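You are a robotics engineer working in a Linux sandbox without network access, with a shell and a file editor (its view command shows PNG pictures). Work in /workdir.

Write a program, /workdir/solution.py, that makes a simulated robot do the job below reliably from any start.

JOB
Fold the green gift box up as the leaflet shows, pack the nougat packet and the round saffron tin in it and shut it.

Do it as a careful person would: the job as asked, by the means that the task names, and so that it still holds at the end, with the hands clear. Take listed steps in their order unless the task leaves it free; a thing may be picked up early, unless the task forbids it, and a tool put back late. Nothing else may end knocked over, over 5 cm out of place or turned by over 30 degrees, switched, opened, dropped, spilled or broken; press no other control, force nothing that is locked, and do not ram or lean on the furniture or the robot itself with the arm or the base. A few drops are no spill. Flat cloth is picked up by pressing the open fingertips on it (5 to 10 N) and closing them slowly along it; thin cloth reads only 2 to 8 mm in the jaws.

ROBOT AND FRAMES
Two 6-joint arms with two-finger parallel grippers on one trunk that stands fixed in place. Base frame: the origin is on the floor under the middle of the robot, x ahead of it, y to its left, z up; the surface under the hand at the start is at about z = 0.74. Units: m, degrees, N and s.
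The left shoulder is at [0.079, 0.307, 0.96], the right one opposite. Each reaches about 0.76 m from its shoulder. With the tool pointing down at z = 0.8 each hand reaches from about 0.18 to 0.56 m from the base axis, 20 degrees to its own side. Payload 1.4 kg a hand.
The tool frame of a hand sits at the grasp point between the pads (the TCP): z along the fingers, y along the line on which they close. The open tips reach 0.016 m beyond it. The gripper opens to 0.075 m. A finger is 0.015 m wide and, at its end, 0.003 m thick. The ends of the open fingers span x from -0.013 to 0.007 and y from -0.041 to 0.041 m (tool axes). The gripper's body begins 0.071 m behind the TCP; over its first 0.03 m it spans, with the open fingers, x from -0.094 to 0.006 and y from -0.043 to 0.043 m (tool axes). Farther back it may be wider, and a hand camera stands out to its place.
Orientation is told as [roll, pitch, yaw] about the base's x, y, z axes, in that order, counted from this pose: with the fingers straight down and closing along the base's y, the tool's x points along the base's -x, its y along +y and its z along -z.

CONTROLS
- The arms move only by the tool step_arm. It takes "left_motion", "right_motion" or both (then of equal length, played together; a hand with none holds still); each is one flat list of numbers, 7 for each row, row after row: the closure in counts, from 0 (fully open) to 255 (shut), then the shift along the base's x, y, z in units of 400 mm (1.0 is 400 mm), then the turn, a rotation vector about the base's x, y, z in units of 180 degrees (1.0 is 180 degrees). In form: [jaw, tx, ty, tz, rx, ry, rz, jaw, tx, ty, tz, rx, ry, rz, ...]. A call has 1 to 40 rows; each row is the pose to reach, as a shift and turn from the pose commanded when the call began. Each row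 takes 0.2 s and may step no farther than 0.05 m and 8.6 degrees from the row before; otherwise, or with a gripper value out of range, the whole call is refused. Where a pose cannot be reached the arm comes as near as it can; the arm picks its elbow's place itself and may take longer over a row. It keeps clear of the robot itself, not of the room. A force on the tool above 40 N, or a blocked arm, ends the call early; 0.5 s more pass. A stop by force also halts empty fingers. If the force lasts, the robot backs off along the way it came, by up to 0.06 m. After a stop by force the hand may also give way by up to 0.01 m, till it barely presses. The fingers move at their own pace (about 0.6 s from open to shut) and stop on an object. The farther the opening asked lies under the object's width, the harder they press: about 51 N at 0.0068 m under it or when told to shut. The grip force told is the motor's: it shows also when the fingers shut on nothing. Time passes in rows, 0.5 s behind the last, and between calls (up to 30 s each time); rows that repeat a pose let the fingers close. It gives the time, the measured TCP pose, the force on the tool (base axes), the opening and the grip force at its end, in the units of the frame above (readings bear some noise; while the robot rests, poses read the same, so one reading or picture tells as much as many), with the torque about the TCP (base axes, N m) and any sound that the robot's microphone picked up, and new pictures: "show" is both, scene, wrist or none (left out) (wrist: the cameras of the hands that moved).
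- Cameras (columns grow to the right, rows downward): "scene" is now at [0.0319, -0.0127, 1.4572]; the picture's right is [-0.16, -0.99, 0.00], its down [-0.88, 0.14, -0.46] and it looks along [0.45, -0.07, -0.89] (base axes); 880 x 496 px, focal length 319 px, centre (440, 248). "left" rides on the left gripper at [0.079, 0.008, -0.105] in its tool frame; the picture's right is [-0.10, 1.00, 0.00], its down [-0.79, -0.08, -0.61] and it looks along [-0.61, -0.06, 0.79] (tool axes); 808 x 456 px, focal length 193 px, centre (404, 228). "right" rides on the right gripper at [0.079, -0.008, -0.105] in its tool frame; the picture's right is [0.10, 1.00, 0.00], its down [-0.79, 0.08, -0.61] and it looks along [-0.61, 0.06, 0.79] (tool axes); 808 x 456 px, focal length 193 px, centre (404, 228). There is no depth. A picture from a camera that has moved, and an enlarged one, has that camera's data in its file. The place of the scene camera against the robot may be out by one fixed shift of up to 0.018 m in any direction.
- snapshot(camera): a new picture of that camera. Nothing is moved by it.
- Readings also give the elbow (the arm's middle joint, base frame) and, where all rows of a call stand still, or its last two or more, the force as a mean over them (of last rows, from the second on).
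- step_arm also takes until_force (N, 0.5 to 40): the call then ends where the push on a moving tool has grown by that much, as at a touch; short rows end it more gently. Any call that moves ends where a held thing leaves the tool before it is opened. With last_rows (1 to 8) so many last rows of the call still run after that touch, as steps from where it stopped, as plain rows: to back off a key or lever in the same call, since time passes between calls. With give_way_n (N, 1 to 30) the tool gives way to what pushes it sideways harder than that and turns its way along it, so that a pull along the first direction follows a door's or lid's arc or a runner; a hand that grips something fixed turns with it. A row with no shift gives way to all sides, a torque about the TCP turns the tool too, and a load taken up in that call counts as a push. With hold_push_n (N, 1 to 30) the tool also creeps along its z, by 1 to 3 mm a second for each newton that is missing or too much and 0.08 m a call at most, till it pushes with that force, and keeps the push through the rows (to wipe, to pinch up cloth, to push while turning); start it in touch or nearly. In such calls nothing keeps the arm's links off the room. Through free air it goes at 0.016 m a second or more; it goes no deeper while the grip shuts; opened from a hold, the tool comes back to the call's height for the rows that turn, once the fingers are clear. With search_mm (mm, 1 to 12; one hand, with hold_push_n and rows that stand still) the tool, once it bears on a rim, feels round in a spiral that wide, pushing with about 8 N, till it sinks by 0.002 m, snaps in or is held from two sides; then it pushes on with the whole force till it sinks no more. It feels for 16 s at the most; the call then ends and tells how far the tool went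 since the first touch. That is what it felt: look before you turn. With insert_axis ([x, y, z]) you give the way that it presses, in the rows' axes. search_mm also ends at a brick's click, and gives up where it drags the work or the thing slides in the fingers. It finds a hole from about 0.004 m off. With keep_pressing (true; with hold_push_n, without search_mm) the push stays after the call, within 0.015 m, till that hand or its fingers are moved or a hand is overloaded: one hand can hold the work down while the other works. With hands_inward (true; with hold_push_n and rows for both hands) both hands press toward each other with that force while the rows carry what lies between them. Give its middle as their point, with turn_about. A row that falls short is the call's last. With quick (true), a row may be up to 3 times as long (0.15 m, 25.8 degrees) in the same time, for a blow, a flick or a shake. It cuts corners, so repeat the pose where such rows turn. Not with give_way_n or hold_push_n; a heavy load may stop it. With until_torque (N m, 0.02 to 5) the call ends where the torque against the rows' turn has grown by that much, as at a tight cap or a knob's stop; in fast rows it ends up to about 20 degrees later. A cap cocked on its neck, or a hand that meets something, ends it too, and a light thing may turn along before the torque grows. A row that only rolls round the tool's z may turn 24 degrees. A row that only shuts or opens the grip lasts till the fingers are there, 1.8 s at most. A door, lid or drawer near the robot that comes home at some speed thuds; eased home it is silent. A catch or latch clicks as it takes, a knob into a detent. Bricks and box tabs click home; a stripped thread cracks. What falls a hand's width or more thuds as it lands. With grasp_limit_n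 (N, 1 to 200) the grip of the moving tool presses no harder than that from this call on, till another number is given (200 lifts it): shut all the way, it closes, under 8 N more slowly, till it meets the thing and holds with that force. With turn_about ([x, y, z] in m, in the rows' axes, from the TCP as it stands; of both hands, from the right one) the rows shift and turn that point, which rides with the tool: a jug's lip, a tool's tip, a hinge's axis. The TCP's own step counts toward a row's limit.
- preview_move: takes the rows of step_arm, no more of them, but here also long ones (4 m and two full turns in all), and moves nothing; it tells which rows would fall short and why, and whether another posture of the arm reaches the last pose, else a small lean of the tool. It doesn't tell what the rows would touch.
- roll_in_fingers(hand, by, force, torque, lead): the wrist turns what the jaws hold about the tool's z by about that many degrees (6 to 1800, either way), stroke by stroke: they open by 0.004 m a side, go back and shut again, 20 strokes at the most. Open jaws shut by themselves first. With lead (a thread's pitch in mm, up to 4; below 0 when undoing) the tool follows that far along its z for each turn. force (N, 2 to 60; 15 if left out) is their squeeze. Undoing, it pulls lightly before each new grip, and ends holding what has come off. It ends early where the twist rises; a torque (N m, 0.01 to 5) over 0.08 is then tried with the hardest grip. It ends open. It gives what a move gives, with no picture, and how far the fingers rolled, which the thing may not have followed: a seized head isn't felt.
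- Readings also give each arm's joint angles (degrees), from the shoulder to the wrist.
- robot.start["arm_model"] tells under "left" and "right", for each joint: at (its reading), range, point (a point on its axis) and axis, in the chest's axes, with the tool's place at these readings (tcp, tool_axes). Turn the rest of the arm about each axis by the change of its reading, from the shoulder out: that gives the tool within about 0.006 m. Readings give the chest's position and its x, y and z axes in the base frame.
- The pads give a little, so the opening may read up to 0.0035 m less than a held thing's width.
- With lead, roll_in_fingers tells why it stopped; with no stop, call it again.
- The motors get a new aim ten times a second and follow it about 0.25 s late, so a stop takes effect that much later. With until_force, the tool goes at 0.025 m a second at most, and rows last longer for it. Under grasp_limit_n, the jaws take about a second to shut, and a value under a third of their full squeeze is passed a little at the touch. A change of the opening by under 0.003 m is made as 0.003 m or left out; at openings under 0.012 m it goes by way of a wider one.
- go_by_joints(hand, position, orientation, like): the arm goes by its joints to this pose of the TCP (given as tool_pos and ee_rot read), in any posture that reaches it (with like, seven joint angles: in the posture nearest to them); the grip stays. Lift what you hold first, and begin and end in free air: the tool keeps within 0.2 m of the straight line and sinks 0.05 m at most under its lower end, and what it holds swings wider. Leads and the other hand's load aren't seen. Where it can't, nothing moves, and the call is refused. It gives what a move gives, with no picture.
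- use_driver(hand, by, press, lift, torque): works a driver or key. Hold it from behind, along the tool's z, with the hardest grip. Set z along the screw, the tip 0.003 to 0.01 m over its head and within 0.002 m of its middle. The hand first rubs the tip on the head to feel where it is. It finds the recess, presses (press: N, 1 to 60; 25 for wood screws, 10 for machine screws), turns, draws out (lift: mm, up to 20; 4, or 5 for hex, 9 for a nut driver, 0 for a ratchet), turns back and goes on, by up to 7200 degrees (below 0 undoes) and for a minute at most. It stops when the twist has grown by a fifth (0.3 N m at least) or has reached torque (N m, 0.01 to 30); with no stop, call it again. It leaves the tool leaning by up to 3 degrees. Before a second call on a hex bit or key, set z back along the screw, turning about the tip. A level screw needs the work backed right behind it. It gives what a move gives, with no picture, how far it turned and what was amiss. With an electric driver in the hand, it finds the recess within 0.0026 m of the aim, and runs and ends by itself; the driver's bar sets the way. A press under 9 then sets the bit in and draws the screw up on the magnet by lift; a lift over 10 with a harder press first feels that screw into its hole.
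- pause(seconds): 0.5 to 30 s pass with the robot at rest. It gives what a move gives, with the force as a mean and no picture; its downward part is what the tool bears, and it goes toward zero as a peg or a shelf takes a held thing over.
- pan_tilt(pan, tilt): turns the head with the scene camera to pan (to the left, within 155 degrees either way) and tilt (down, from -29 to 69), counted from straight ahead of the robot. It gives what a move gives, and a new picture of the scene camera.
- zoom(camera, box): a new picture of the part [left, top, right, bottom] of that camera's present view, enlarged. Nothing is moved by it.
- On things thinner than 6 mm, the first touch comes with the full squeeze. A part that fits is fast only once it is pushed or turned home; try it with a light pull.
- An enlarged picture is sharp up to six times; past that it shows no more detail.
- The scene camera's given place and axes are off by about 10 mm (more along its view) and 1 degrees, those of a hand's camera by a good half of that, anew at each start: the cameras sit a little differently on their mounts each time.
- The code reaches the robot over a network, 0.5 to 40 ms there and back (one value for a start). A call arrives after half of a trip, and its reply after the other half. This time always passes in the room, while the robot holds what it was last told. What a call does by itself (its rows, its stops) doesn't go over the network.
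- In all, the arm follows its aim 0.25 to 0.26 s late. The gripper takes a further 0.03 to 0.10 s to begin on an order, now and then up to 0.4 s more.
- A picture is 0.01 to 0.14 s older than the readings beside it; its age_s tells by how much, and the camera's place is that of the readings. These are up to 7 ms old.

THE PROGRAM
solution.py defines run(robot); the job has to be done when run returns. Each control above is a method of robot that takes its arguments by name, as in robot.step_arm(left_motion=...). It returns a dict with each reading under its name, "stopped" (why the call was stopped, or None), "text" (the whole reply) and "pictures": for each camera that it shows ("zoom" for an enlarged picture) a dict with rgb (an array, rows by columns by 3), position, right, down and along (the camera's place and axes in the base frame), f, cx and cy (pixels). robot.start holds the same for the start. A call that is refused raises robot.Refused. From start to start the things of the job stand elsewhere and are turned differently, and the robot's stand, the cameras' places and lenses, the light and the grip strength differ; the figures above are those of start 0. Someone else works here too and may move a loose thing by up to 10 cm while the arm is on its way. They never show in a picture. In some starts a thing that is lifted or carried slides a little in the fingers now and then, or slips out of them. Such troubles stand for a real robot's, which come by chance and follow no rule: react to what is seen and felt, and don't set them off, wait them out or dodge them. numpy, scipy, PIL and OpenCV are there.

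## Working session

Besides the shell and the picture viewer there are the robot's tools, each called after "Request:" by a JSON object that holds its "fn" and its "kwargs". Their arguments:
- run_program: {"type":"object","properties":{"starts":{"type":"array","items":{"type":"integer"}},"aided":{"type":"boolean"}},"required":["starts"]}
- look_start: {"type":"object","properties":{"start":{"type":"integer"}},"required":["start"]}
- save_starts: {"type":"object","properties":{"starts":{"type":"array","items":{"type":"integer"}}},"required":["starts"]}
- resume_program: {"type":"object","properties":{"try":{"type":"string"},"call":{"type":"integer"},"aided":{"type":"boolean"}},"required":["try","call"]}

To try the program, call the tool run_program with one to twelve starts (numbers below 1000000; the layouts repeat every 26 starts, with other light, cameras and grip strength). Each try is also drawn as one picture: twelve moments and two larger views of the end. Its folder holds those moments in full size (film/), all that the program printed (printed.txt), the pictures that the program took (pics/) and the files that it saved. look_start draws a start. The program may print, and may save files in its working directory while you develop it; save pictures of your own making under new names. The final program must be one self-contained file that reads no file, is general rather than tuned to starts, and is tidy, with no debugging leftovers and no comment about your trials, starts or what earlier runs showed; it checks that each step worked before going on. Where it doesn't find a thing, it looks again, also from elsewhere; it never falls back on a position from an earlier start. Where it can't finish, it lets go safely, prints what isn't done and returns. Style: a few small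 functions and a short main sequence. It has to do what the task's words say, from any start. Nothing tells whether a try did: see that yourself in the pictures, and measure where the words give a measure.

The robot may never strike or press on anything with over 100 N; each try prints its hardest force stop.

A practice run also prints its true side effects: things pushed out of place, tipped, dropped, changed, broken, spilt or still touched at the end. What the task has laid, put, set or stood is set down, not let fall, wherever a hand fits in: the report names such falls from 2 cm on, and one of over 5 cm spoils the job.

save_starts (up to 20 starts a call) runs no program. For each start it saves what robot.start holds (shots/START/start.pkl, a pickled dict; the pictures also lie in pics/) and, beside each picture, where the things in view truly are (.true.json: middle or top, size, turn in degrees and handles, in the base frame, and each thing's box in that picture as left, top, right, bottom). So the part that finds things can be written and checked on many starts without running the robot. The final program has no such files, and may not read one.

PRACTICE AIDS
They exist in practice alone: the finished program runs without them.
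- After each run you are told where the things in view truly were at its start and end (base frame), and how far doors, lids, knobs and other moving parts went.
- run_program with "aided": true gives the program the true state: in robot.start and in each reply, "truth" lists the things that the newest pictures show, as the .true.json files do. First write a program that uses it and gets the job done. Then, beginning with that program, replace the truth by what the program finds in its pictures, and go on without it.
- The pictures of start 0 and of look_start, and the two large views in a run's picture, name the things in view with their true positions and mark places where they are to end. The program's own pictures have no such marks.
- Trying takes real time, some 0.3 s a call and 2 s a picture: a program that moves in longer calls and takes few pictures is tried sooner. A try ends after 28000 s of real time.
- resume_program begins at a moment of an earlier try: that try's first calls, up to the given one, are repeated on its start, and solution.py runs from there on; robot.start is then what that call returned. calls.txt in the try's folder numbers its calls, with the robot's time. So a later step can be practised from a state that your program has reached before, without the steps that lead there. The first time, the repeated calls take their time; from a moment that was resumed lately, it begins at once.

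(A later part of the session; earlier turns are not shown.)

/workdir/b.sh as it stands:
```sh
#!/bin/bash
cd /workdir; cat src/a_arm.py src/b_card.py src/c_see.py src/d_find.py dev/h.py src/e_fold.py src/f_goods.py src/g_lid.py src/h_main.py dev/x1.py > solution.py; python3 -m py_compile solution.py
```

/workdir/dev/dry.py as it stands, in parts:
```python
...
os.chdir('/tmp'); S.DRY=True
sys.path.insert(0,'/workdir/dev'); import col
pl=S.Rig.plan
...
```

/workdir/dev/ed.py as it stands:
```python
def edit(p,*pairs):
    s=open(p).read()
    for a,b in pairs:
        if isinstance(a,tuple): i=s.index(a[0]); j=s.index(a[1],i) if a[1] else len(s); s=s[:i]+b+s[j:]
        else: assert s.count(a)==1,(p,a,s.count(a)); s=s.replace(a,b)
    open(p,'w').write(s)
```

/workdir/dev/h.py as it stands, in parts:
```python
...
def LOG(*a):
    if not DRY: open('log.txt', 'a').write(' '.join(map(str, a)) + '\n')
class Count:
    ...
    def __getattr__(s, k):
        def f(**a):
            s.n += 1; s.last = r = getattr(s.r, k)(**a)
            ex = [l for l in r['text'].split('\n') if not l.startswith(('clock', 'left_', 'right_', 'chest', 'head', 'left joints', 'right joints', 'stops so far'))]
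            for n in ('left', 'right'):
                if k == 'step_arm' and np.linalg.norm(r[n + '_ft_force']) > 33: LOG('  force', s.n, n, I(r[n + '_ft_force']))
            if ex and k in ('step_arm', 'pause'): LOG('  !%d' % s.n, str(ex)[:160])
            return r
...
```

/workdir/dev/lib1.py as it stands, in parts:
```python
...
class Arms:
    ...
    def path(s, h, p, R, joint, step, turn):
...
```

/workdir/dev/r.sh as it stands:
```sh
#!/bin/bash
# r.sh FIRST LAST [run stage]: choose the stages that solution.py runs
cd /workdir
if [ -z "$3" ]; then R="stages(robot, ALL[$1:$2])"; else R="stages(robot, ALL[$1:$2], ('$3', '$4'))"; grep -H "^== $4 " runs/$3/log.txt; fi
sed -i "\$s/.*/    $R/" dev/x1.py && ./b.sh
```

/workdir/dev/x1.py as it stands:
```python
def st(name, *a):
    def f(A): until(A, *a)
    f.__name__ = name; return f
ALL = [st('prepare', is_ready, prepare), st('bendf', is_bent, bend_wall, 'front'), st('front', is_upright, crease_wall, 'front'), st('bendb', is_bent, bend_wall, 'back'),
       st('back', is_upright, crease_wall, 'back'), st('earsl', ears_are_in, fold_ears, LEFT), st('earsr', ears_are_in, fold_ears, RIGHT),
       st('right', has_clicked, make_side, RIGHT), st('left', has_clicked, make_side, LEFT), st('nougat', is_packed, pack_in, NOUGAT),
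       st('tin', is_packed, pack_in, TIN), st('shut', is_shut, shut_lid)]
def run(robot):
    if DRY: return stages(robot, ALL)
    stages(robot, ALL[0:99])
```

View /tmp/o.png

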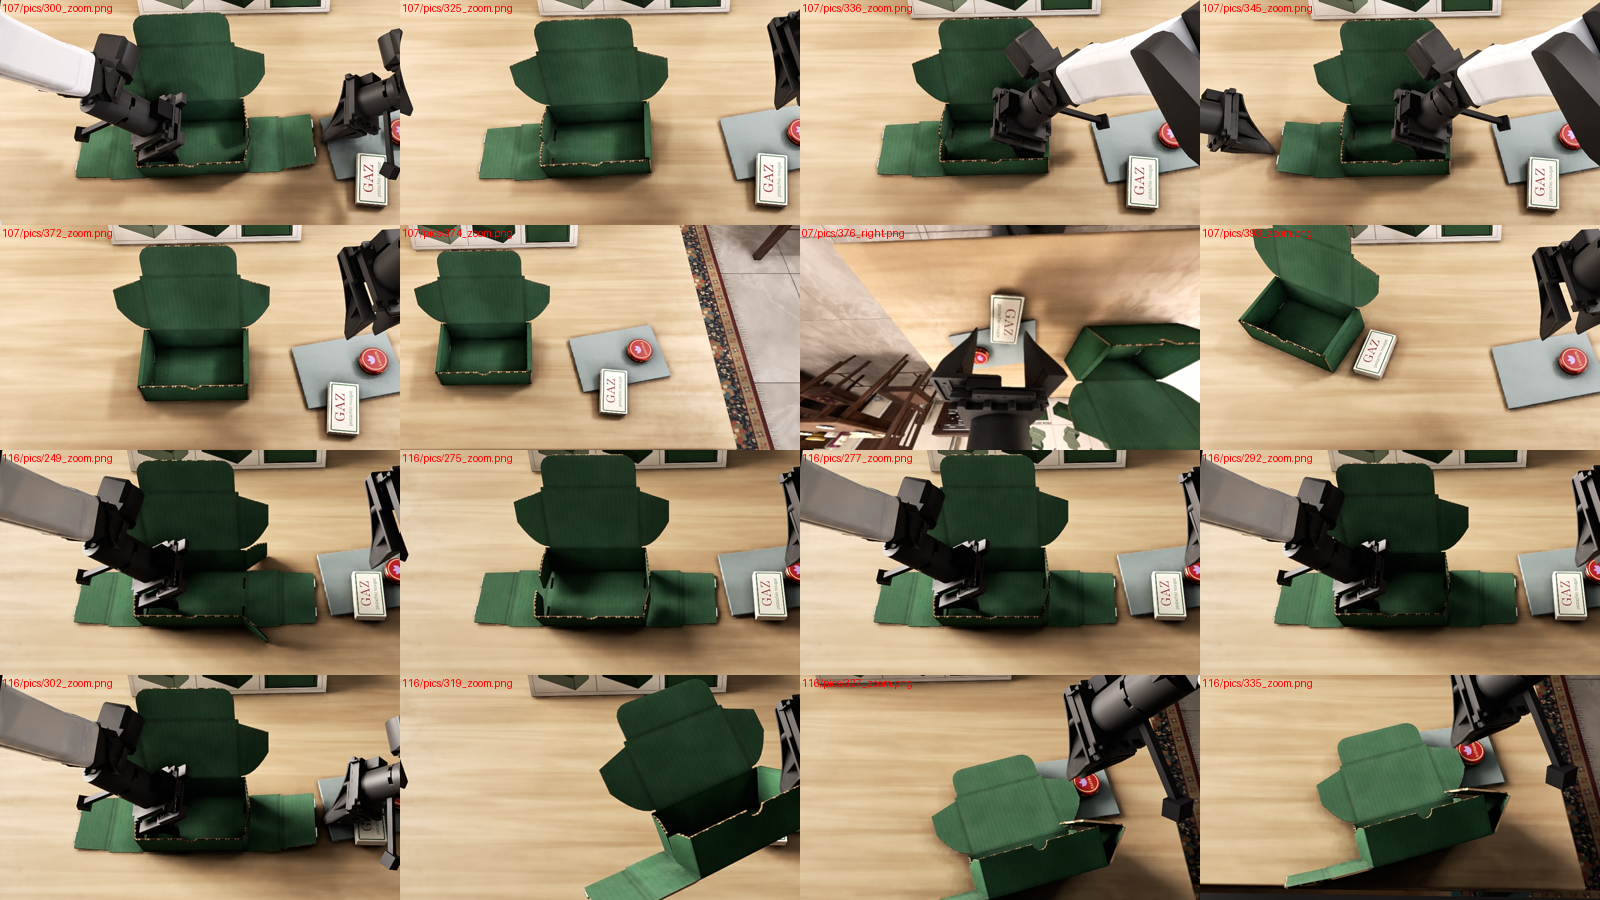

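```bash
cd /workdir; dev/r.sh 0 10; python3 - <<'EOF'
import sys; sys.path.insert(0,'/workdir/dev')
from ed import edit
edit('/workdir/dev/h.py', ("LOG('  !%d' % s.n, str(ex)[:160])", "LOG('  !%d' % s.n, str(ex)[:260])"))
EOF
./b.sh; tail -3 solution.py
```

```text
def run(robot):
    if DRY: return stages(robot, ALL)
    stages(robot, ALL[0:10])
```

Request:
{"fn": "run_program", "kwargs": {"starts": [107,110,116], "aided": false}}

```text
start 107: the program ran to its end; ended at 922 s after 356 calls; force stops 0; side effects: nougat packet was let fall 5 cm into its place; picture: runs/138_start107/film.png
truly, at the start (base frame, m): green gift box middle [0.345, 0.2, 0.741], turned -90.0 degrees; nougat packet middle [0.398, -0.141, 0.756], turned 9.0 degrees; green gift box inside top [0.349, 0.2, 0.743], turned -90.0 degrees; round saffron tin middle [0.413, -0.233, 0.756], turned 9.0 degrees; green gift box front wall middle [0.259, 0.2, 0.741], turned to 0.0 degrees (shut 90.0, open 0.0); green gift box right front ear middle [0.26, 0.085, 0.741], turned to -0.0 degrees (shut 90.0, open 0.0); sweets board middle [0.406, -0.189, 0.744], turned 9.0 degrees; green gift box right outer wall middle [0.345, 0.077, 0.741], turned to -0.0 degrees (shut 90.0, open 0.0); green gift box right inner wall middle [0.345, 0.012, 0.741], turned to 0.0 degrees (shut 90.0, open 0.0); green gift box right wall top middle [0.345, 0.044, 0.741], turned to 0.0 degrees (shut 90.0, open 0.0); green gift box back wall middle [0.431, 0.2, 0.741], turned to -0.0 degrees (shut 90.0, open 0.0); green gift box right back ear middle [0.43, 0.085, 0.741], turned to 0.0 degrees (shut 90.0, open 0.0); green gift box left front ear middle [0.26, 0.315, 0.741], turned to -0.0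 degrees (shut 90.0, open 0.0); green gift box left outer wall middle [0.345, 0.323, 0.741], turned to -0.0 degrees (shut 90.0, open 0.0); green gift box left back ear middle [0.43, 0.315, 0.741], turned to 0.0 degrees (shut 90.0, open 0.0); green gift box left wall top middle [0.345, 0.356, 0.741], turned to 0.0 degrees (shut 90.0, open 0.0)
truly, at the end (base frame, m): green gift box middle [0.47, 0.274, 0.741], turned -111.0 degrees; nougat packet middle [0.435, 0.138, 0.766], turned -12.0 degrees; green gift box inside top [0.473, 0.272, 0.743], turned -111.0 degrees; round saffron tin middle [0.413, -0.234, 0.756], turned 9.0 degrees; green gift box left wall top middle [0.502, 0.358, 0.801], turned to 80.2 degrees (shut 90.0, open 0.0); green gift box left front ear middle [0.472, 0.369, 0.77], turned to 89.5 degrees (shut 90.0, open 0.0); green gift box front wall middle [0.417, 0.294, 0.771], turned to 90.1 degrees (shut 90.0, open 0.0); green gift box left inner wall middle [0.5, 0.354, 0.773], turned to 99.0 degrees (shut 90.0, open 0.0); green gift box left outer wall middle [0.503, 0.361, 0.771], turned to 89.6 degrees (shut 90.0, open 0.0); green gift box left lid wing middle [0.574, 0.345, 0.854], turned to 0.4 degrees (shut 90.0, open 0.0); green gift box right lid wing middle [0.501, 0.151, 0.854], turned to -1.8 degrees (shut 90.0, open 0.0); green gift box left back ear middle [0.531, 0.347, 0.77], turned to 89.5 degrees (shut 90.0, open 0.0); green gift box lid middle [0.537, 0.248, 0.853], turned to -15.5 degrees (shut 90.0, open 0.0); green gift box tuck flap middle [0.558, 0.24, 0.931], turned to -0.0 degrees (shut 90.0, open 0.0); green gift box right wall top middle [0.438, 0.189, 0.801], turned to 78.7 degrees (shut 90.0, open 0.0); green gift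 box right front ear middle [0.408, 0.2, 0.77], turned to 89.5 degrees (shut 90.0, open 0.0)
truly, parts that move: green gift box front wall turns from 90 (shut) to 0 (open) degrees: 0 at the start, 0 to 156.7 on the way, 90.1 at the end; green gift box right front ear turns from 90 (shut) to 0 (open) degrees: -0 at the start, -65.5 to 150.9 on the way, 89.5 at the end; green gift box right outer wall turns from 90 (shut) to 0 (open) degrees: -0 at the start, -0 to 90.5 on the way, 89.6 at the end; green gift box right inner wall turns from 90 (shut) to 0 (open) degrees: 0 at the start, 0 to 110.3 on the way, 100.5 at the end; green gift box right wall top turns from 90 (shut) to 0 (open) degrees: 0 at the start, -0.1 to 79.8 on the way, 78.7 at the end; green gift box back wall turns from 90 (shut) to 0 (open) degrees: -0 at the start, -0 to 162.2 on the way, 89.5 at the end; green gift box right back ear turns from 90 (shut) to 0 (open) degrees: 0 at the start, -77.7 to 159.4 on the way, 89.5 at the end; green gift box left front ear turns from 90 (shut) to 0 (open) degrees: -0 at the start, -65.5 to 161.8 on the way, 89.5 at the end
Interrupted: a move ended early: stopped in row 8 (left hand): the arm was blocked (hand on the other arm); the commanded pose is now the measured one
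FAILED nougat: the nougat packet is not to be seen ['f:1505', 'until:1472', 'is_packed:1319']

start 110: the program ran to its end; ended at 944 s after 362 calls; force stops 1, the hardest at 40 N; side effects: none; picture: runs/138_start110/film.png
truly, at the start (base frame, m): green gift box middle [0.345, 0.1, 0.741], turned -90.0 degrees; nougat packet middle [0.468, -0.291, 0.756], turned -55.0 degrees; green gift box inside top [0.349, 0.1, 0.743], turned -90.0 degrees; round saffron tin middle [0.391, -0.344, 0.756], turned -55.0 degrees; sweets board middle [0.428, -0.318, 0.744], turned -55.0 degrees; green gift box right inner wall middle [0.345, -0.088, 0.741], turned to 0.0 degrees (shut 90.0, open 0.0); green gift box right wall top middle [0.345, -0.056, 0.741], turned to 0.0 degrees (shut 90.0, open 0.0); green gift box left inner wall middle [0.345, 0.288, 0.741], turned to 0.0 degrees (shut 90.0, open 0.0); green gift box right outer wall middle [0.345, -0.023, 0.741], turned to -0.0 degrees (shut 90.0, open 0.0); green gift box right back ear middle [0.43, -0.015, 0.741], turned to 0.0 degrees (shut 90.0, open 0.0); green gift box left wall top middle [0.345, 0.256, 0.741], turned to 0.0 degrees (shut 90.0, open 0.0); green gift box right front ear middle [0.26, -0.015, 0.741], turned to -0.0 degrees (shut 90.0, open 0.0); green gift box left outer wall middle [0.345, 0.223, 0.741], turned to -0.0 degrees (shut 90.0, open 0.0); green gift box right lid wing middle [0.516, -0.004, 0.741], turned to 0.0 degrees (shut 90.0, open 0.0); green gift box left back ear middle [0.43, 0.215, 0.741], turned to 0.0 degrees (shut 90.0, open 0.0); green gift box left front ear middle [0.26, 0.215, 0.741], turned to -0.0 degrees (shut 90.0, open 0.0)
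truly, at the end (base frame, m): green gift box middle [0.401, 0.09, 0.741], turned -90.0 degrees; nougat packet middle [0.41, 0.117, 0.751], turned 1.0 degrees; green gift box inside top [0.405, 0.09, 0.743], turned -90.0 degrees; round saffron tin middle [0.391, -0.344, 0.756], turned -55.0 degrees; green gift box left lid wing middle [0.478, 0.193, 0.853], turned to 0.4 degrees (shut 90.0, open 0.0); green gift box left wall top middle [0.401, 0.18, 0.801], turned to 81.0 degrees (shut 90.0, open 0.0); green gift box left outer wall middle [0.401, 0.183, 0.771], turned to 89.6 degrees (shut 90.0, open 0.0); green gift box left front ear middle [0.369, 0.18, 0.77], turned to 89.5 degrees (shut 90.0, open 0.0); green gift box left inner wall middle [0.401, 0.176, 0.773], turned to 98.2 degrees (shut 90.0, open 0.0); green gift box left back ear middle [0.433, 0.18, 0.77], turned to 89.5 degrees (shut 90.0, open 0.0); green gift box tuck flap middle [0.506, 0.09, 0.927], turned to -0.0 degrees (shut 90.0, open 0.0); green gift box lid middle [0.478, 0.09, 0.852], turned to -20.1 degrees (shut 90.0, open 0.0); green gift box front wall middle [0.344, 0.09, 0.771], turned to 89.9 degrees (shut 90.0, open 0.0); green gift box back wall middle [0.458, 0.09, 0.771], turned to 89.2 degrees (shut 90.0, open 0.0); sweets board middle [0.428, -0.318, 0.744], turned -55.0 degrees; green gift box right wall top middle [0.401, 0.0, 0.801], turned to 79.6 degrees (shut 90.0, open 0.0)
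truly, parts that move: green gift box right inner wall turns from 90 (shut) to 0 (open) degrees: 0 at the start, -0.1 to 101.2 on the way, 99.6 at the end; green gift box right wall top turns from 90 (shut) to 0 (open) degrees: 0 at the start, -0.1 to 91.5 on the way, 79.6 at the end; green gift box left inner wall turns from 90 (shut) to 0 (open) degrees: 0 at the start, 0 to 105.5 on the way, 98.2 at the end; green gift box right outer wall turns from 90 (shut) to 0 (open) degrees: -0 at the start, -1.8 to 90.4 on the way, 89.6 at the end; green gift box right back ear turns from 90 (shut) to 0 (open) degrees: 0 at the start, -78.8 to 157 on the way, 89.5 at the end; green gift box left wall top turns from 90 (shut) to 0 (open) degrees: 0 at the start, -0.1 to 99.1 on the way, 81 at the end; green gift box right front ear turns from 90 (shut) to 0 (open) degrees: -0 at the start, -77.9 to 153.1 on the way, 89.5 at the end; green gift box left outer wall turns from 90 (shut) to 0 (open) degrees: -0 at the start, -1.4 to 90.4 on the way, 89.6 at the end
Interrupted: a move ended early: stopped in row 2 (left hand): the force on the tool passed its limit at 40 N (the readings are from after the stop); the commanded pose is now the measured one
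done

start 116: the program ran to its end; ended at 945 s after 369 calls; force stops 0; side effects: none; picture: runs/138_start116/film.png
truly, at the start (base frame, m): green gift box middle [0.345, 0.2, 0.741], turned -90.0 degrees; nougat packet middle [0.434, -0.145, 0.756], turned 9.0 degrees; green gift box inside top [0.349, 0.2, 0.743], turned -90.0 degrees; round saffron tin middle [0.448, -0.237, 0.756], turned 9.0 degrees; green gift box right inner wall middle [0.345, 0.012, 0.741], turned to 0.0 degrees (shut 90.0, open 0.0); green gift box right wall top middle [0.345, 0.044, 0.741], turned to 0.0 degrees (shut 90.0, open 0.0); green gift box right outer wall middle [0.345, 0.077, 0.741], turned to -0.0 degrees (shut 90.0, open 0.0); sweets board middle [0.441, -0.193, 0.744], turned 9.0 degrees; green gift box right front ear middle [0.26, 0.085, 0.741], turned to -0.0 degrees (shut 90.0, open 0.0); green gift box front wall middle [0.259, 0.2, 0.741], turned to 0.0 degrees (shut 90.0, open 0.0); green gift box right back ear middle [0.43, 0.085, 0.741], turned to 0.0 degrees (shut 90.0, open 0.0); green gift box back wall middle [0.431, 0.2, 0.741], turned to -0.0 degrees (shut 90.0, open 0.0); green gift box left front ear middle [0.26, 0.315, 0.741], turned to -0.0 degrees (shut 90.0, open 0.0); green gift box left outer wall middle [0.345, 0.323, 0.741], turned to -0.0 degrees (shut 90.0, open 0.0); green gift box right lid wing middle [0.516, 0.096, 0.741], turned to 0.0 degrees (shut 90.0, open 0.0); green gift box left wall top middle [0.345, 0.356, 0.741], turned to 0.0 degrees (shut 90.0, open 0.0)
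truly, at the end (base frame, m): green gift box middle [0.413, 0.093, 0.741], turned -89.0 degrees; nougat packet middle [0.421, 0.124, 0.751], turned 3.0 degrees; green gift box inside top [0.417, 0.093, 0.743], turned -89.0 degrees; round saffron tin middle [0.448, -0.237, 0.756], turned 9.0 degrees; green gift box left lid wing middle [0.486, 0.198, 0.853], turned to 0.4 degrees (shut 90.0, open 0.0); green gift box left wall top middle [0.411, 0.183, 0.801], turned to 80.4 degrees (shut 90.0, open 0.0); green gift box left outer wall middle [0.411, 0.187, 0.771], turned to 89.6 degrees (shut 90.0, open 0.0); green gift box left front ear middle [0.379, 0.183, 0.77], turned to 89.5 degrees (shut 90.0, open 0.0); green gift box left inner wall middle [0.411, 0.18, 0.773], turned to 98.8 degrees (shut 90.0, open 0.0); green gift box left back ear middle [0.443, 0.184, 0.77], turned to 89.5 degrees (shut 90.0, open 0.0); green gift box tuck flap middle [0.514, 0.095, 0.929], turned to -0.0 degrees (shut 90.0, open 0.0); green gift box lid middle [0.488, 0.094, 0.852], turned to -18.0 degrees (shut 90.0, open 0.0); green gift box front wall middle [0.356, 0.092, 0.771], turned to 89.2 degrees (shut 90.0, open 0.0); green gift box back wall middle [0.47, 0.094, 0.771], turned to 89.1 degrees (shut 90.0, open 0.0); green gift box right wall top middle [0.414, 0.003, 0.801], turned to 80.5 degrees (shut 90.0, open 0.0); green gift box right inner wall middle [0.414, 0.007, 0.773], turned to 98.8 degrees (shut 90.0, open 0.0)
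truly, parts that move: green gift box right inner wall turns from 90 (shut) to 0 (open) degrees: 0 at the start, 0 to 110.8 on the way, 98.8 at the end; green gift box right wall top turns from 90 (shut) to 0 (open) degrees: 0 at the start, -0.1 to 97.4 on the way, 80.5 at the end; green gift box right outer wall turns from 90 (shut) to 0 (open) degrees: -0 at the start, -1.5 to 90.4 on the way, 89.6 at the end; green gift box right front ear turns from 90 (shut) to 0 (open) degrees: -0 at the start, -74.6 to 154.2 on the way, 89.5 at the end; green gift box front wall turns from 90 (shut) to 0 (open) degrees: 0 at the start, 0 to 159.9 on the way, 89.2 at the end; green gift box right back ear turns from 90 (shut) to 0 (open) degrees: 0 at the start, -76.5 to 159.4 on the way, 89.5 at the end; green gift box back wall turns from 90 (shut) to 0 (open) degrees: -0 at the start, -0 to 161.8 on the way, 89.1 at the end; green gift box left front ear turns from 90 (shut) to 0 (open) degrees: -0 at the start, -74.6 to 154.2 on the way, 89.5 at the end
Interrupted: the right hand has no hold of the card
done
```

```bash
cd /workdir; grep -H 'TROUBLE\|RETRY\|force\|  !\|berth\|FAILED' runs/138_*/log.txt | sed 's/runs.138_start//; s/.log.txt//' | cut -c1-330 | head -30
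```

```text
107:berth (410,147)
107:  !102 ['stopped in row 8 (left hand): the arm was blocked (hand on the other arm); the commanded pose is now the measured one']
107:TROUBLE a move ended early: stopped in row 8 (left hand): the arm was blocked (hand on the other arm); the commanded p ['crease_wall:921', 'crease_front:1019', 'move:274', 'send:258']
107:  !281 ['heard: click, click']
107:  !322 ['heard: click, click']
107:FAILED nougat: the nougat packet is not to be seen ['f:1505', 'until:1472', 'is_packed:1319']
110:berth (410,130)
110:  !98 ['stopped in row 2 (left hand): the force on the tool passed its limit at 40 N (the readings are from after the stop); the commanded pose is now the measured one']
110:TROUBLE a move ended early: stopped in row 2 (left hand): the force on the tool passed its limit at 40 N (the readings ['crease_wall:921', 'crease_front:1019', 'move:274', 'send:258']
110:RETRY crease_wall front
110:  !288 ['stopped in row 8 (right hand): the held thing left the tool; the commanded pose is now the measured one']
110:  !290 ['heard: click, click']
110:  !334 ['heard: click, click']
116:berth (410,138)
116:TROUBLE the right hand has no hold of the card ['bend_wall:886', 'pinch:762']
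116:RETRY bend_wall front
116:  !301 ['heard: click, click']
116:  !341 ['heard: click, click']
```

```bash
cd /workdir && wc -l src/*.py && ls runs | tail -8 && cat src/a_arm.py
```

```text
  312 src/a_arm.py
   54 src/b_card.py
  124 src/c_see.py
  138 src/d_find.py
  470 src/e_fold.py
  139 src/f_goods.py
  125 src/g_lid.py
   59 src/h_main.py
 1421 total
137_start117
137_start118
137_start120
137_start121
137_start122
138_start107
138_start110
138_start116
"""Fold the green gift box, pack the nougat packet and the saffron tin in it, and shut it."""
import contextlib
import re
from itertools import islice, product

import cv2
import numpy as np
from scipy.ndimage import map_coordinates
from scipy.optimize import least_squares

# Lengths are in mm. The box frame has its origin under the middle of the box's floor, x toward
# the lid, y to the left and z up. Hand poses are written for the left hand and mirrored for the right.
LEFT, RIGHT = 1, -1
NAME = {LEFT: 'left', RIGHT: 'right'}
TABLE = 740.0
TRIES = 6
FELL_SHORT = re.compile(r'(\w+) hand out of reach.*row (\d+):.*short by (?!0\.0 m).*')
STIFFNESS = np.array([80, 80, 80, 10, 10, 10]) * 1000.0
EASY_POSTURE = np.radians([0, 30, 80, 30, 90, 0])
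# Spheres (x, y, z, radius) that wrap the hand, in tool axes.
HAND_SPHERES = np.array([[0, 30, 0, 15], [0, -30, 0, 15], [-75, 28, -72, 25], [-75, -28, -72, 25], [-20, 28, -72, 25],
                         [-20, -28, -72, 25], [-44, 0, -135, 42], [30, 0, -130, 25], [95, 0, -115, 36]])


class Failed(Exception):
    """A step did not work."""


def turn(vector):
    return cv2.Rodrigues(np.asarray(vector, float))[0]


def turn_vector(matrix):
    return cv2.Rodrigues(matrix)[0].ravel()


def rx(deg): return turn([np.radians(deg), 0, 0])
def ry(deg): return turn([0, np.radians(deg), 0])
def rz(deg): return turn([0, 0, np.radians(deg)])
def sin(deg): return np.sin(np.radians(deg))
def cos(deg): return np.cos(np.radians(deg))


def aim(lean=0, pitch=0, yaw=0):
    """Tool axes: the hand leans outward and toward the robot; at yaw 90 the jaws close along x."""
    return rx(-lean) @ ry(-pitch) @ rz(-yaw) @ np.diag([-1.0, 1, -1])


class Pose:
    """A fingertip's place, the tool's axes, the opening, which tip (1, -1, 0 for midway) and the force and torque to exert."""

    def __init__(self, p, axes, gap=0, tip=0, force=(0, 0, 0), grip=False, torque=(0, 0, 0)):
        self.p, self.axes, self.gap, self.tip = np.array(p, float), axes, gap, tip
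        self.force, self.grip, self.torque = np.array(force, float), grip, np.array(torque, float)

    def but(self, by=0, **changes):
        return Pose(**{**vars(self), 'p': self.p + by, **changes})

    def slack(self):
        return self.but(force=(0, 0, 0), torque=(0, 0, 0))

    def back(self, distance):
        return self.slack().but(by=-distance * self.axes[:, 2])

    def turned(self, matrix, about):
        return self.but(p=about + matrix @ (self.p - about), axes=matrix @ self.axes)

    def toward(self, other, t):
        def mix(a, b): return a + t * (b - a)
        axes = turn(t * turn_vector(other.axes @ self.axes.T)) @ self.axes
        return Pose(mix(self.p, other.p), axes, mix(self.gap, other.gap), mix(self.tip, other.tip),
                    mix(self.force, other.force), other.grip, mix(self.torque, other.torque))

    def rows_to(self, other, step):
        angle = np.degrees(np.linalg.norm(turn_vector(other.axes @ self.axes.T)))
        return max(np.linalg.norm(other.p - self.p) / step, angle / min(6, step / 2 + 1),
                   np.linalg.norm(other.force - self.force) / 2.5, abs(other.gap - self.gap) / 15)

    def offset(self):
        return np.array([1.5, self.tip * (self.gap / 2 + 1), 16])

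    def jaw(self):
        return 255 if self.grip else int(round(255 * (1 - np.clip(self.gap, 0, 75) / 75)))


class Arm:
    """Kinematics of one arm, and the joint angles that it was last sent to."""

    def __init__(self, start, side):
        model, used = start['arm_model'][NAME[side]], [0, 1, 3, 4, 5, 6]
        chest = np.array(start['chest position'])
        self.side, self.name = side, NAME[side]
        self.at, self.limits = np.radians(model['at'])[used], np.radians(model['range'])[used]
        self.points = (np.array(model['point'])[used] + chest) * 1000
        self.axes = np.array([a / np.linalg.norm(a) for a in np.array(model['axis'])[used]])
        self.tcp, self.tool = (np.array(model['tcp']) + chest) * 1000, turn(turn_vector(np.array(model['tool_axes']).T))
        self.error, self.mount = np.zeros(6), np.zeros(6)
        self.sent, self.wanted, self.lead, self.pose = self.read(start), self.read(start), np.zeros(6), None
        self.target, self.astray = np.r_[self.sent, 0], False

    def read(self, reply):
        return np.radians(np.delete(reply[self.name + '_joint angles'], 2))

    def forward(self, q):
        """TCP, tool axes, Jacobian and a point on each joint's axis."""
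        rot, shift, axes, points = np.eye(3), np.zeros(3), [], []
        for axis, point, angle in zip(self.axes, self.points, q - self.at):
            axes.append(rot @ axis)
            points.append(rot @ point + shift)
            rot = rot @ turn(axis * angle)
            shift = points[-1] - rot @ point
        tcp, axes, points = rot @ self.tcp + shift, np.array(axes), np.array(points)
        return tcp, rot @ self.tool, np.vstack([np.cross(axes, tcp - points).T, axes.T]), points

    def inverse(self, tcp, axes, q):
        """Joint readings that truly put the tool there, or None."""
        weight = np.array([1, 1, 1, 200, 200, 200])
        for q in (q, EASY_POSTURE):
            for _ in range(40):
                p, rot, jac, _ = self.forward(q + self.error)
                miss, jac = np.r_[tcp - p, turn_vector(axes @ rot.T)] * weight, jac * weight[:, None]
                if np.linalg.norm(miss) < 0.05:
                    return q
                step = np.linalg.solve(jac.T @ jac + 30 * np.eye(6), jac.T @ miss)
                q = np.clip(q + step * min(1, 0.4 / np.abs(step).max()), *self.limits.T)
        return None

    def lag(self, q):
        """How far each joint trails its command; the shoulder's friction grows with the arm's reach."""
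        joints = self.forward(q)[3]
        elbow, wrist = (joints[[2, 4]] - joints[1])[:, :2] @ (joints[4] - joints[1])[:2] / np.linalg.norm((joints[4] - joints[1])[:2])
        return np.radians([0.3, 0.35 + abs(0.00105 * elbow + 0.00175 * wrist), 0.75, 0.8, 0.88, 0.75])

    def rows_between(self, q0, q1):
        (p0, r0), (p1, r1) = self.forward(q0)[:2], self.forward(q1)[:2]
        turns = np.degrees([np.linalg.norm(turn_vector(r1 @ r0.T)), *np.abs(q1 - q0)])
        return int(max(np.linalg.norm(p1 - p0) / 45, *turns / 7.8)) + 1

    def spheres(self, q):
        tcp, rot, _, j = self.forward(q)
        links = [j[4], j[3], (2 * j[3] + j[2]) / 3, (j[3] + 2 * j[2]) / 3, j[2]]
        return np.vstack([tcp + HAND_SPHERES[:, :3] @ rot.T, links]), np.r_[HAND_SPHERES[:, 3], 50, 59, 50, 50, 60]


class Rig:
    """Moves both arms through poses given in the box frame, allowing for their soft, sticky joints."""

    def __init__(self, robot):
        self.robot, self.reply = robot, robot.start
        self.arms = {side: Arm(robot.start, side) for side in NAME}
        self.origin, self.yaw, self.folds = np.array([370, 130, TABLE]), 0.0, {(0, 'floor'): 0}
        self.scene, self.view, self.berth = None, None, None
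        self.ready, self.clicks, self.laid = False, 0, set()

    def frame(self, side):
        return rz(self.yaw) @ np.diag([1.0, side, 1])

    def expect(self, side=0, **angles):
        """Note the angles at which creases should now stand; side 0 is for those in the middle."""
        self.folds.update({(side, panel.replace('_', ' ')): angle for panel, angle in angles.items()})

    def in_room(self, side, place, axes, gap=0):
        """The pose for a place in the base frame."""
        return Pose(self.frame(side).T @ (place - self.origin), rz(-side * self.yaw) @ axes, gap)

    def tool(self, side, pose):
        frame = self.frame(side)
        return self.origin + frame @ (pose.p - pose.axes @ pose.offset()), frame @ pose.axes @ np.diag([1.0, side, 1])

    def pose_of(self, side, q, like):
        tcp, rot = self.arms[side].forward(q + self.arms[side].error)[:2]
        axes = self.frame(side).T @ rot @ np.diag([1.0, side, 1])
        return like.but(p=self.frame(side).T @ (tcp - self.origin) + axes @ like.offset(), axes=axes)

    def tip(self, side):
        """Where the fingertip is by the readings."""
        arm = self.arms[side]
        return self.pose_of(side, arm.read(self.reply), arm.pose).p

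    def at(self, side):
        return self.arms[side].pose

    def set_box(self, origin, yaw):
        self.origin, self.yaw = np.array(origin, float), yaw
        for side, arm in self.arms.items():
            arm.pose = arm.pose and self.pose_of(side, arm.wanted, arm.pose)

    def solve(self, side, pose, q):
        q = self.arms[side].inverse(*self.tool(side, pose), q)
        if q is None:
            raise Failed('the %s hand cannot reach %s' % (NAME[side], pose.p.round()))
        return q

    def plan(self, paths, step, swing):
        """Joint angles and poses, row by row, for hands that keep in step; with swing, the first pose is reached by the joints."""
        rows = {side: [(self.arms[side].wanted, self.at(side))] for side in paths}
        for index, goals in enumerate(zip(*paths.values())):
            legs = [(side, goal, *rows[side][-1]) for side, goal in zip(paths, goals)]
            if swing and index == 0:
                changes = [self.solve(side, goal, q) - q for side, goal, q, _ in legs]
                count = int(np.degrees(np.abs(changes).max()) / 4) + 1
                for (side, goal, q, _), change in zip(legs, changes):
                    rows[side] += [(q + change * (i + 1) / count, goal) for i in range(count)]
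                continue
            count = int(max(last.rows_to(goal, step) for _, goal, _, last in legs)) + 1
            for side, goal, q, last in legs:
                for i in range(count):
                    between = last.toward(goal, (i + 1) / count)
                    q = self.solve(side, between, q)
                    rows[side].append((q, between))
        return {side: plan[1:] for side, plan in rows.items()}

    def targets(self, side, rows):
        """Joint targets that lead the wanted ones by the friction's lag and by the force to exert."""
        arm, out = self.arms[side], []
        for q, pose in rows:
            arm.lead = np.clip(arm.lead + (q - arm.wanted) / np.radians(0.15), -1, 1)
            arm.wanted, arm.pose = q, pose
            load = np.r_[self.frame(side) @ pose.force, side * self.frame(side) @ pose.torque]
            push = arm.forward(q + arm.error)[2].T @ load / STIFFNESS
            target = np.clip(q + arm.lag(q) * arm.lead + push, arm.limits[:, 0] + 0.005, arm.limits[:, 1] - 0.005)
            arm.target = np.r_[target, pose.jaw()]
            out.append(arm.target)
        return out

    def rows_for(self, targets):
        """The rows of one call toward the targets, and after each row: how many targets are met and the joint angles sent."""
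        sent = [{side: arm.sent for side, arm in self.arms.items()}]
        starts = {side: self.arms[side].forward(sent[0][side])[:2] for side in targets[0]}
        motions, met = {side: [] for side in starts}, [0]
        while met[-1] < len(targets) and len(met) <= 40:
            row, now = targets[met[-1]], dict(sent[-1])
            parts = max(self.arms[side].rows_between(now[side], target[:6]) for side, target in row.items())
            for side, target in row.items():
                now[side] = now[side] + (target[:6] - now[side]) / parts
                (p0, r0), (p, r) = starts[side], self.arms[side].forward(now[side])[:2]
                motions[side] += np.r_[target[6], (p - p0) / 400, turn_vector(r @ r0.T) / np.pi].tolist()
            met.append(met[-1] + (parts == 1))
            sent.append(now)
        return {NAME[side] + '_motion': motion for side, motion in motions.items()}, met, sent

    def send(self, targets, options):
        """One call with the first of the targets (rows of {side: joints and jaw}); gives those that remain."""
        motions, met, sent = self.rows_for(targets)
        try:
            self.reply = self.robot.step_arm(**motions, **options)
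        except self.robot.Refused as refusal:
            self.abandon(refusal)
        self.clicks += self.reply['text'].count('click')
        stopped, short = self.reply['stopped'], FELL_SHORT.search(self.reply['text'])
        for side, arm in self.arms.items():
            arm.sent = arm.read(self.reply) if stopped else sent[int(short[2]) if short else -1][side]
            arm.astray |= bool(short) and not stopped and arm.name == short[1]
        if stopped and 'left the tool' in stopped:
            still = {side: arm.target for side, arm in self.arms.items()}
            return [{**still, **row} for row in targets[met[int(re.search(r'row (\d+)', stopped)[1]) - 1]:]]
        if stopped or short:
            self.abandon(stopped or short[0])
        return targets[met[-1]:]

    def abandon(self, why):
        """Give a move up, and count on from where the arms are."""
        for side, arm in self.arms.items():
            arm.wanted, arm.lead = arm.read(self.reply), np.zeros(6)
            arm.pose = self.pose_of(side, arm.wanted, arm.pose.slack())
        raise Failed('a move ended early: %s' % why)

    def move(self, paths, step=12, swing=False, hold=1, **options):
        """Run one hand or both ({side: pose or poses}) along straight lines, step mm a row."""
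        plans = self.plan({side: p if isinstance(p, list) else [p] for side, p in paths.items()}, step, swing)
        targets = [dict(zip(plans, row)) for row in zip(*[self.targets(side, plan) for side, plan in plans.items()])]
        targets += targets[-1:] * hold
        while targets:
            targets = self.send(targets, options)

    def restart(self, side):
        """After a move fell short, command the arm to where it is, so that later moves count from a known pose."""
        arm, now = self.arms[side], self.reply
        with contextlib.suppress(self.robot.Refused):
            self.reply = self.robot.go_by_joints(hand=arm.name, position=now[arm.name + '_tool_pos'],
                                                 orientation=now[arm.name + '_ee_rot'], like=now[arm.name + '_joint angles'])
            arm.sent, arm.astray = arm.read(now), False

    def width(self, side):
        return self.reply[NAME[side] + '_grip_width'] * 1000

    def room(self, paths):
        """Least slack (mm or degrees) along the paths: to joint limits, the trunk and the other arm."""
        slack, spheres = [], {s: [a.spheres(a.wanted)] for s, a in self.arms.items()}
        for side, poses in paths.items():
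            arm, q, spheres[side] = self.arms[side], EASY_POSTURE, []
            for pose in poses:
                q = arm.inverse(*self.tool(side, pose), q)
                if q is None:
                    return -99
                slack.append(3 * np.degrees(np.abs(arm.limits - q[:, None]).min()))
                centres, radii = arm.spheres(q)
                spheres[side].append((centres, radii))
                slack.append((np.linalg.norm(np.maximum(centres[:, [0, 2]] - [160, 875], 0), axis=1) - radii).min())
        slack += [(np.linalg.norm(a[:, None] - b, axis=2) - ra[:, None] - rb).min()
                  for a, ra in spheres[LEFT] for b, rb in spheres[RIGHT]]
        return min(slack)

    def choose(self, paths_for, choices, enough=20):
        """The first of the choices whose paths leave enough room, else the roomiest."""
        rooms = []
        for choice in choices:
            rooms.append(self.room(paths_for(choice)))
            if rooms[-1] >= enough:
                break
        return choices[int(np.argmax(rooms))]
```

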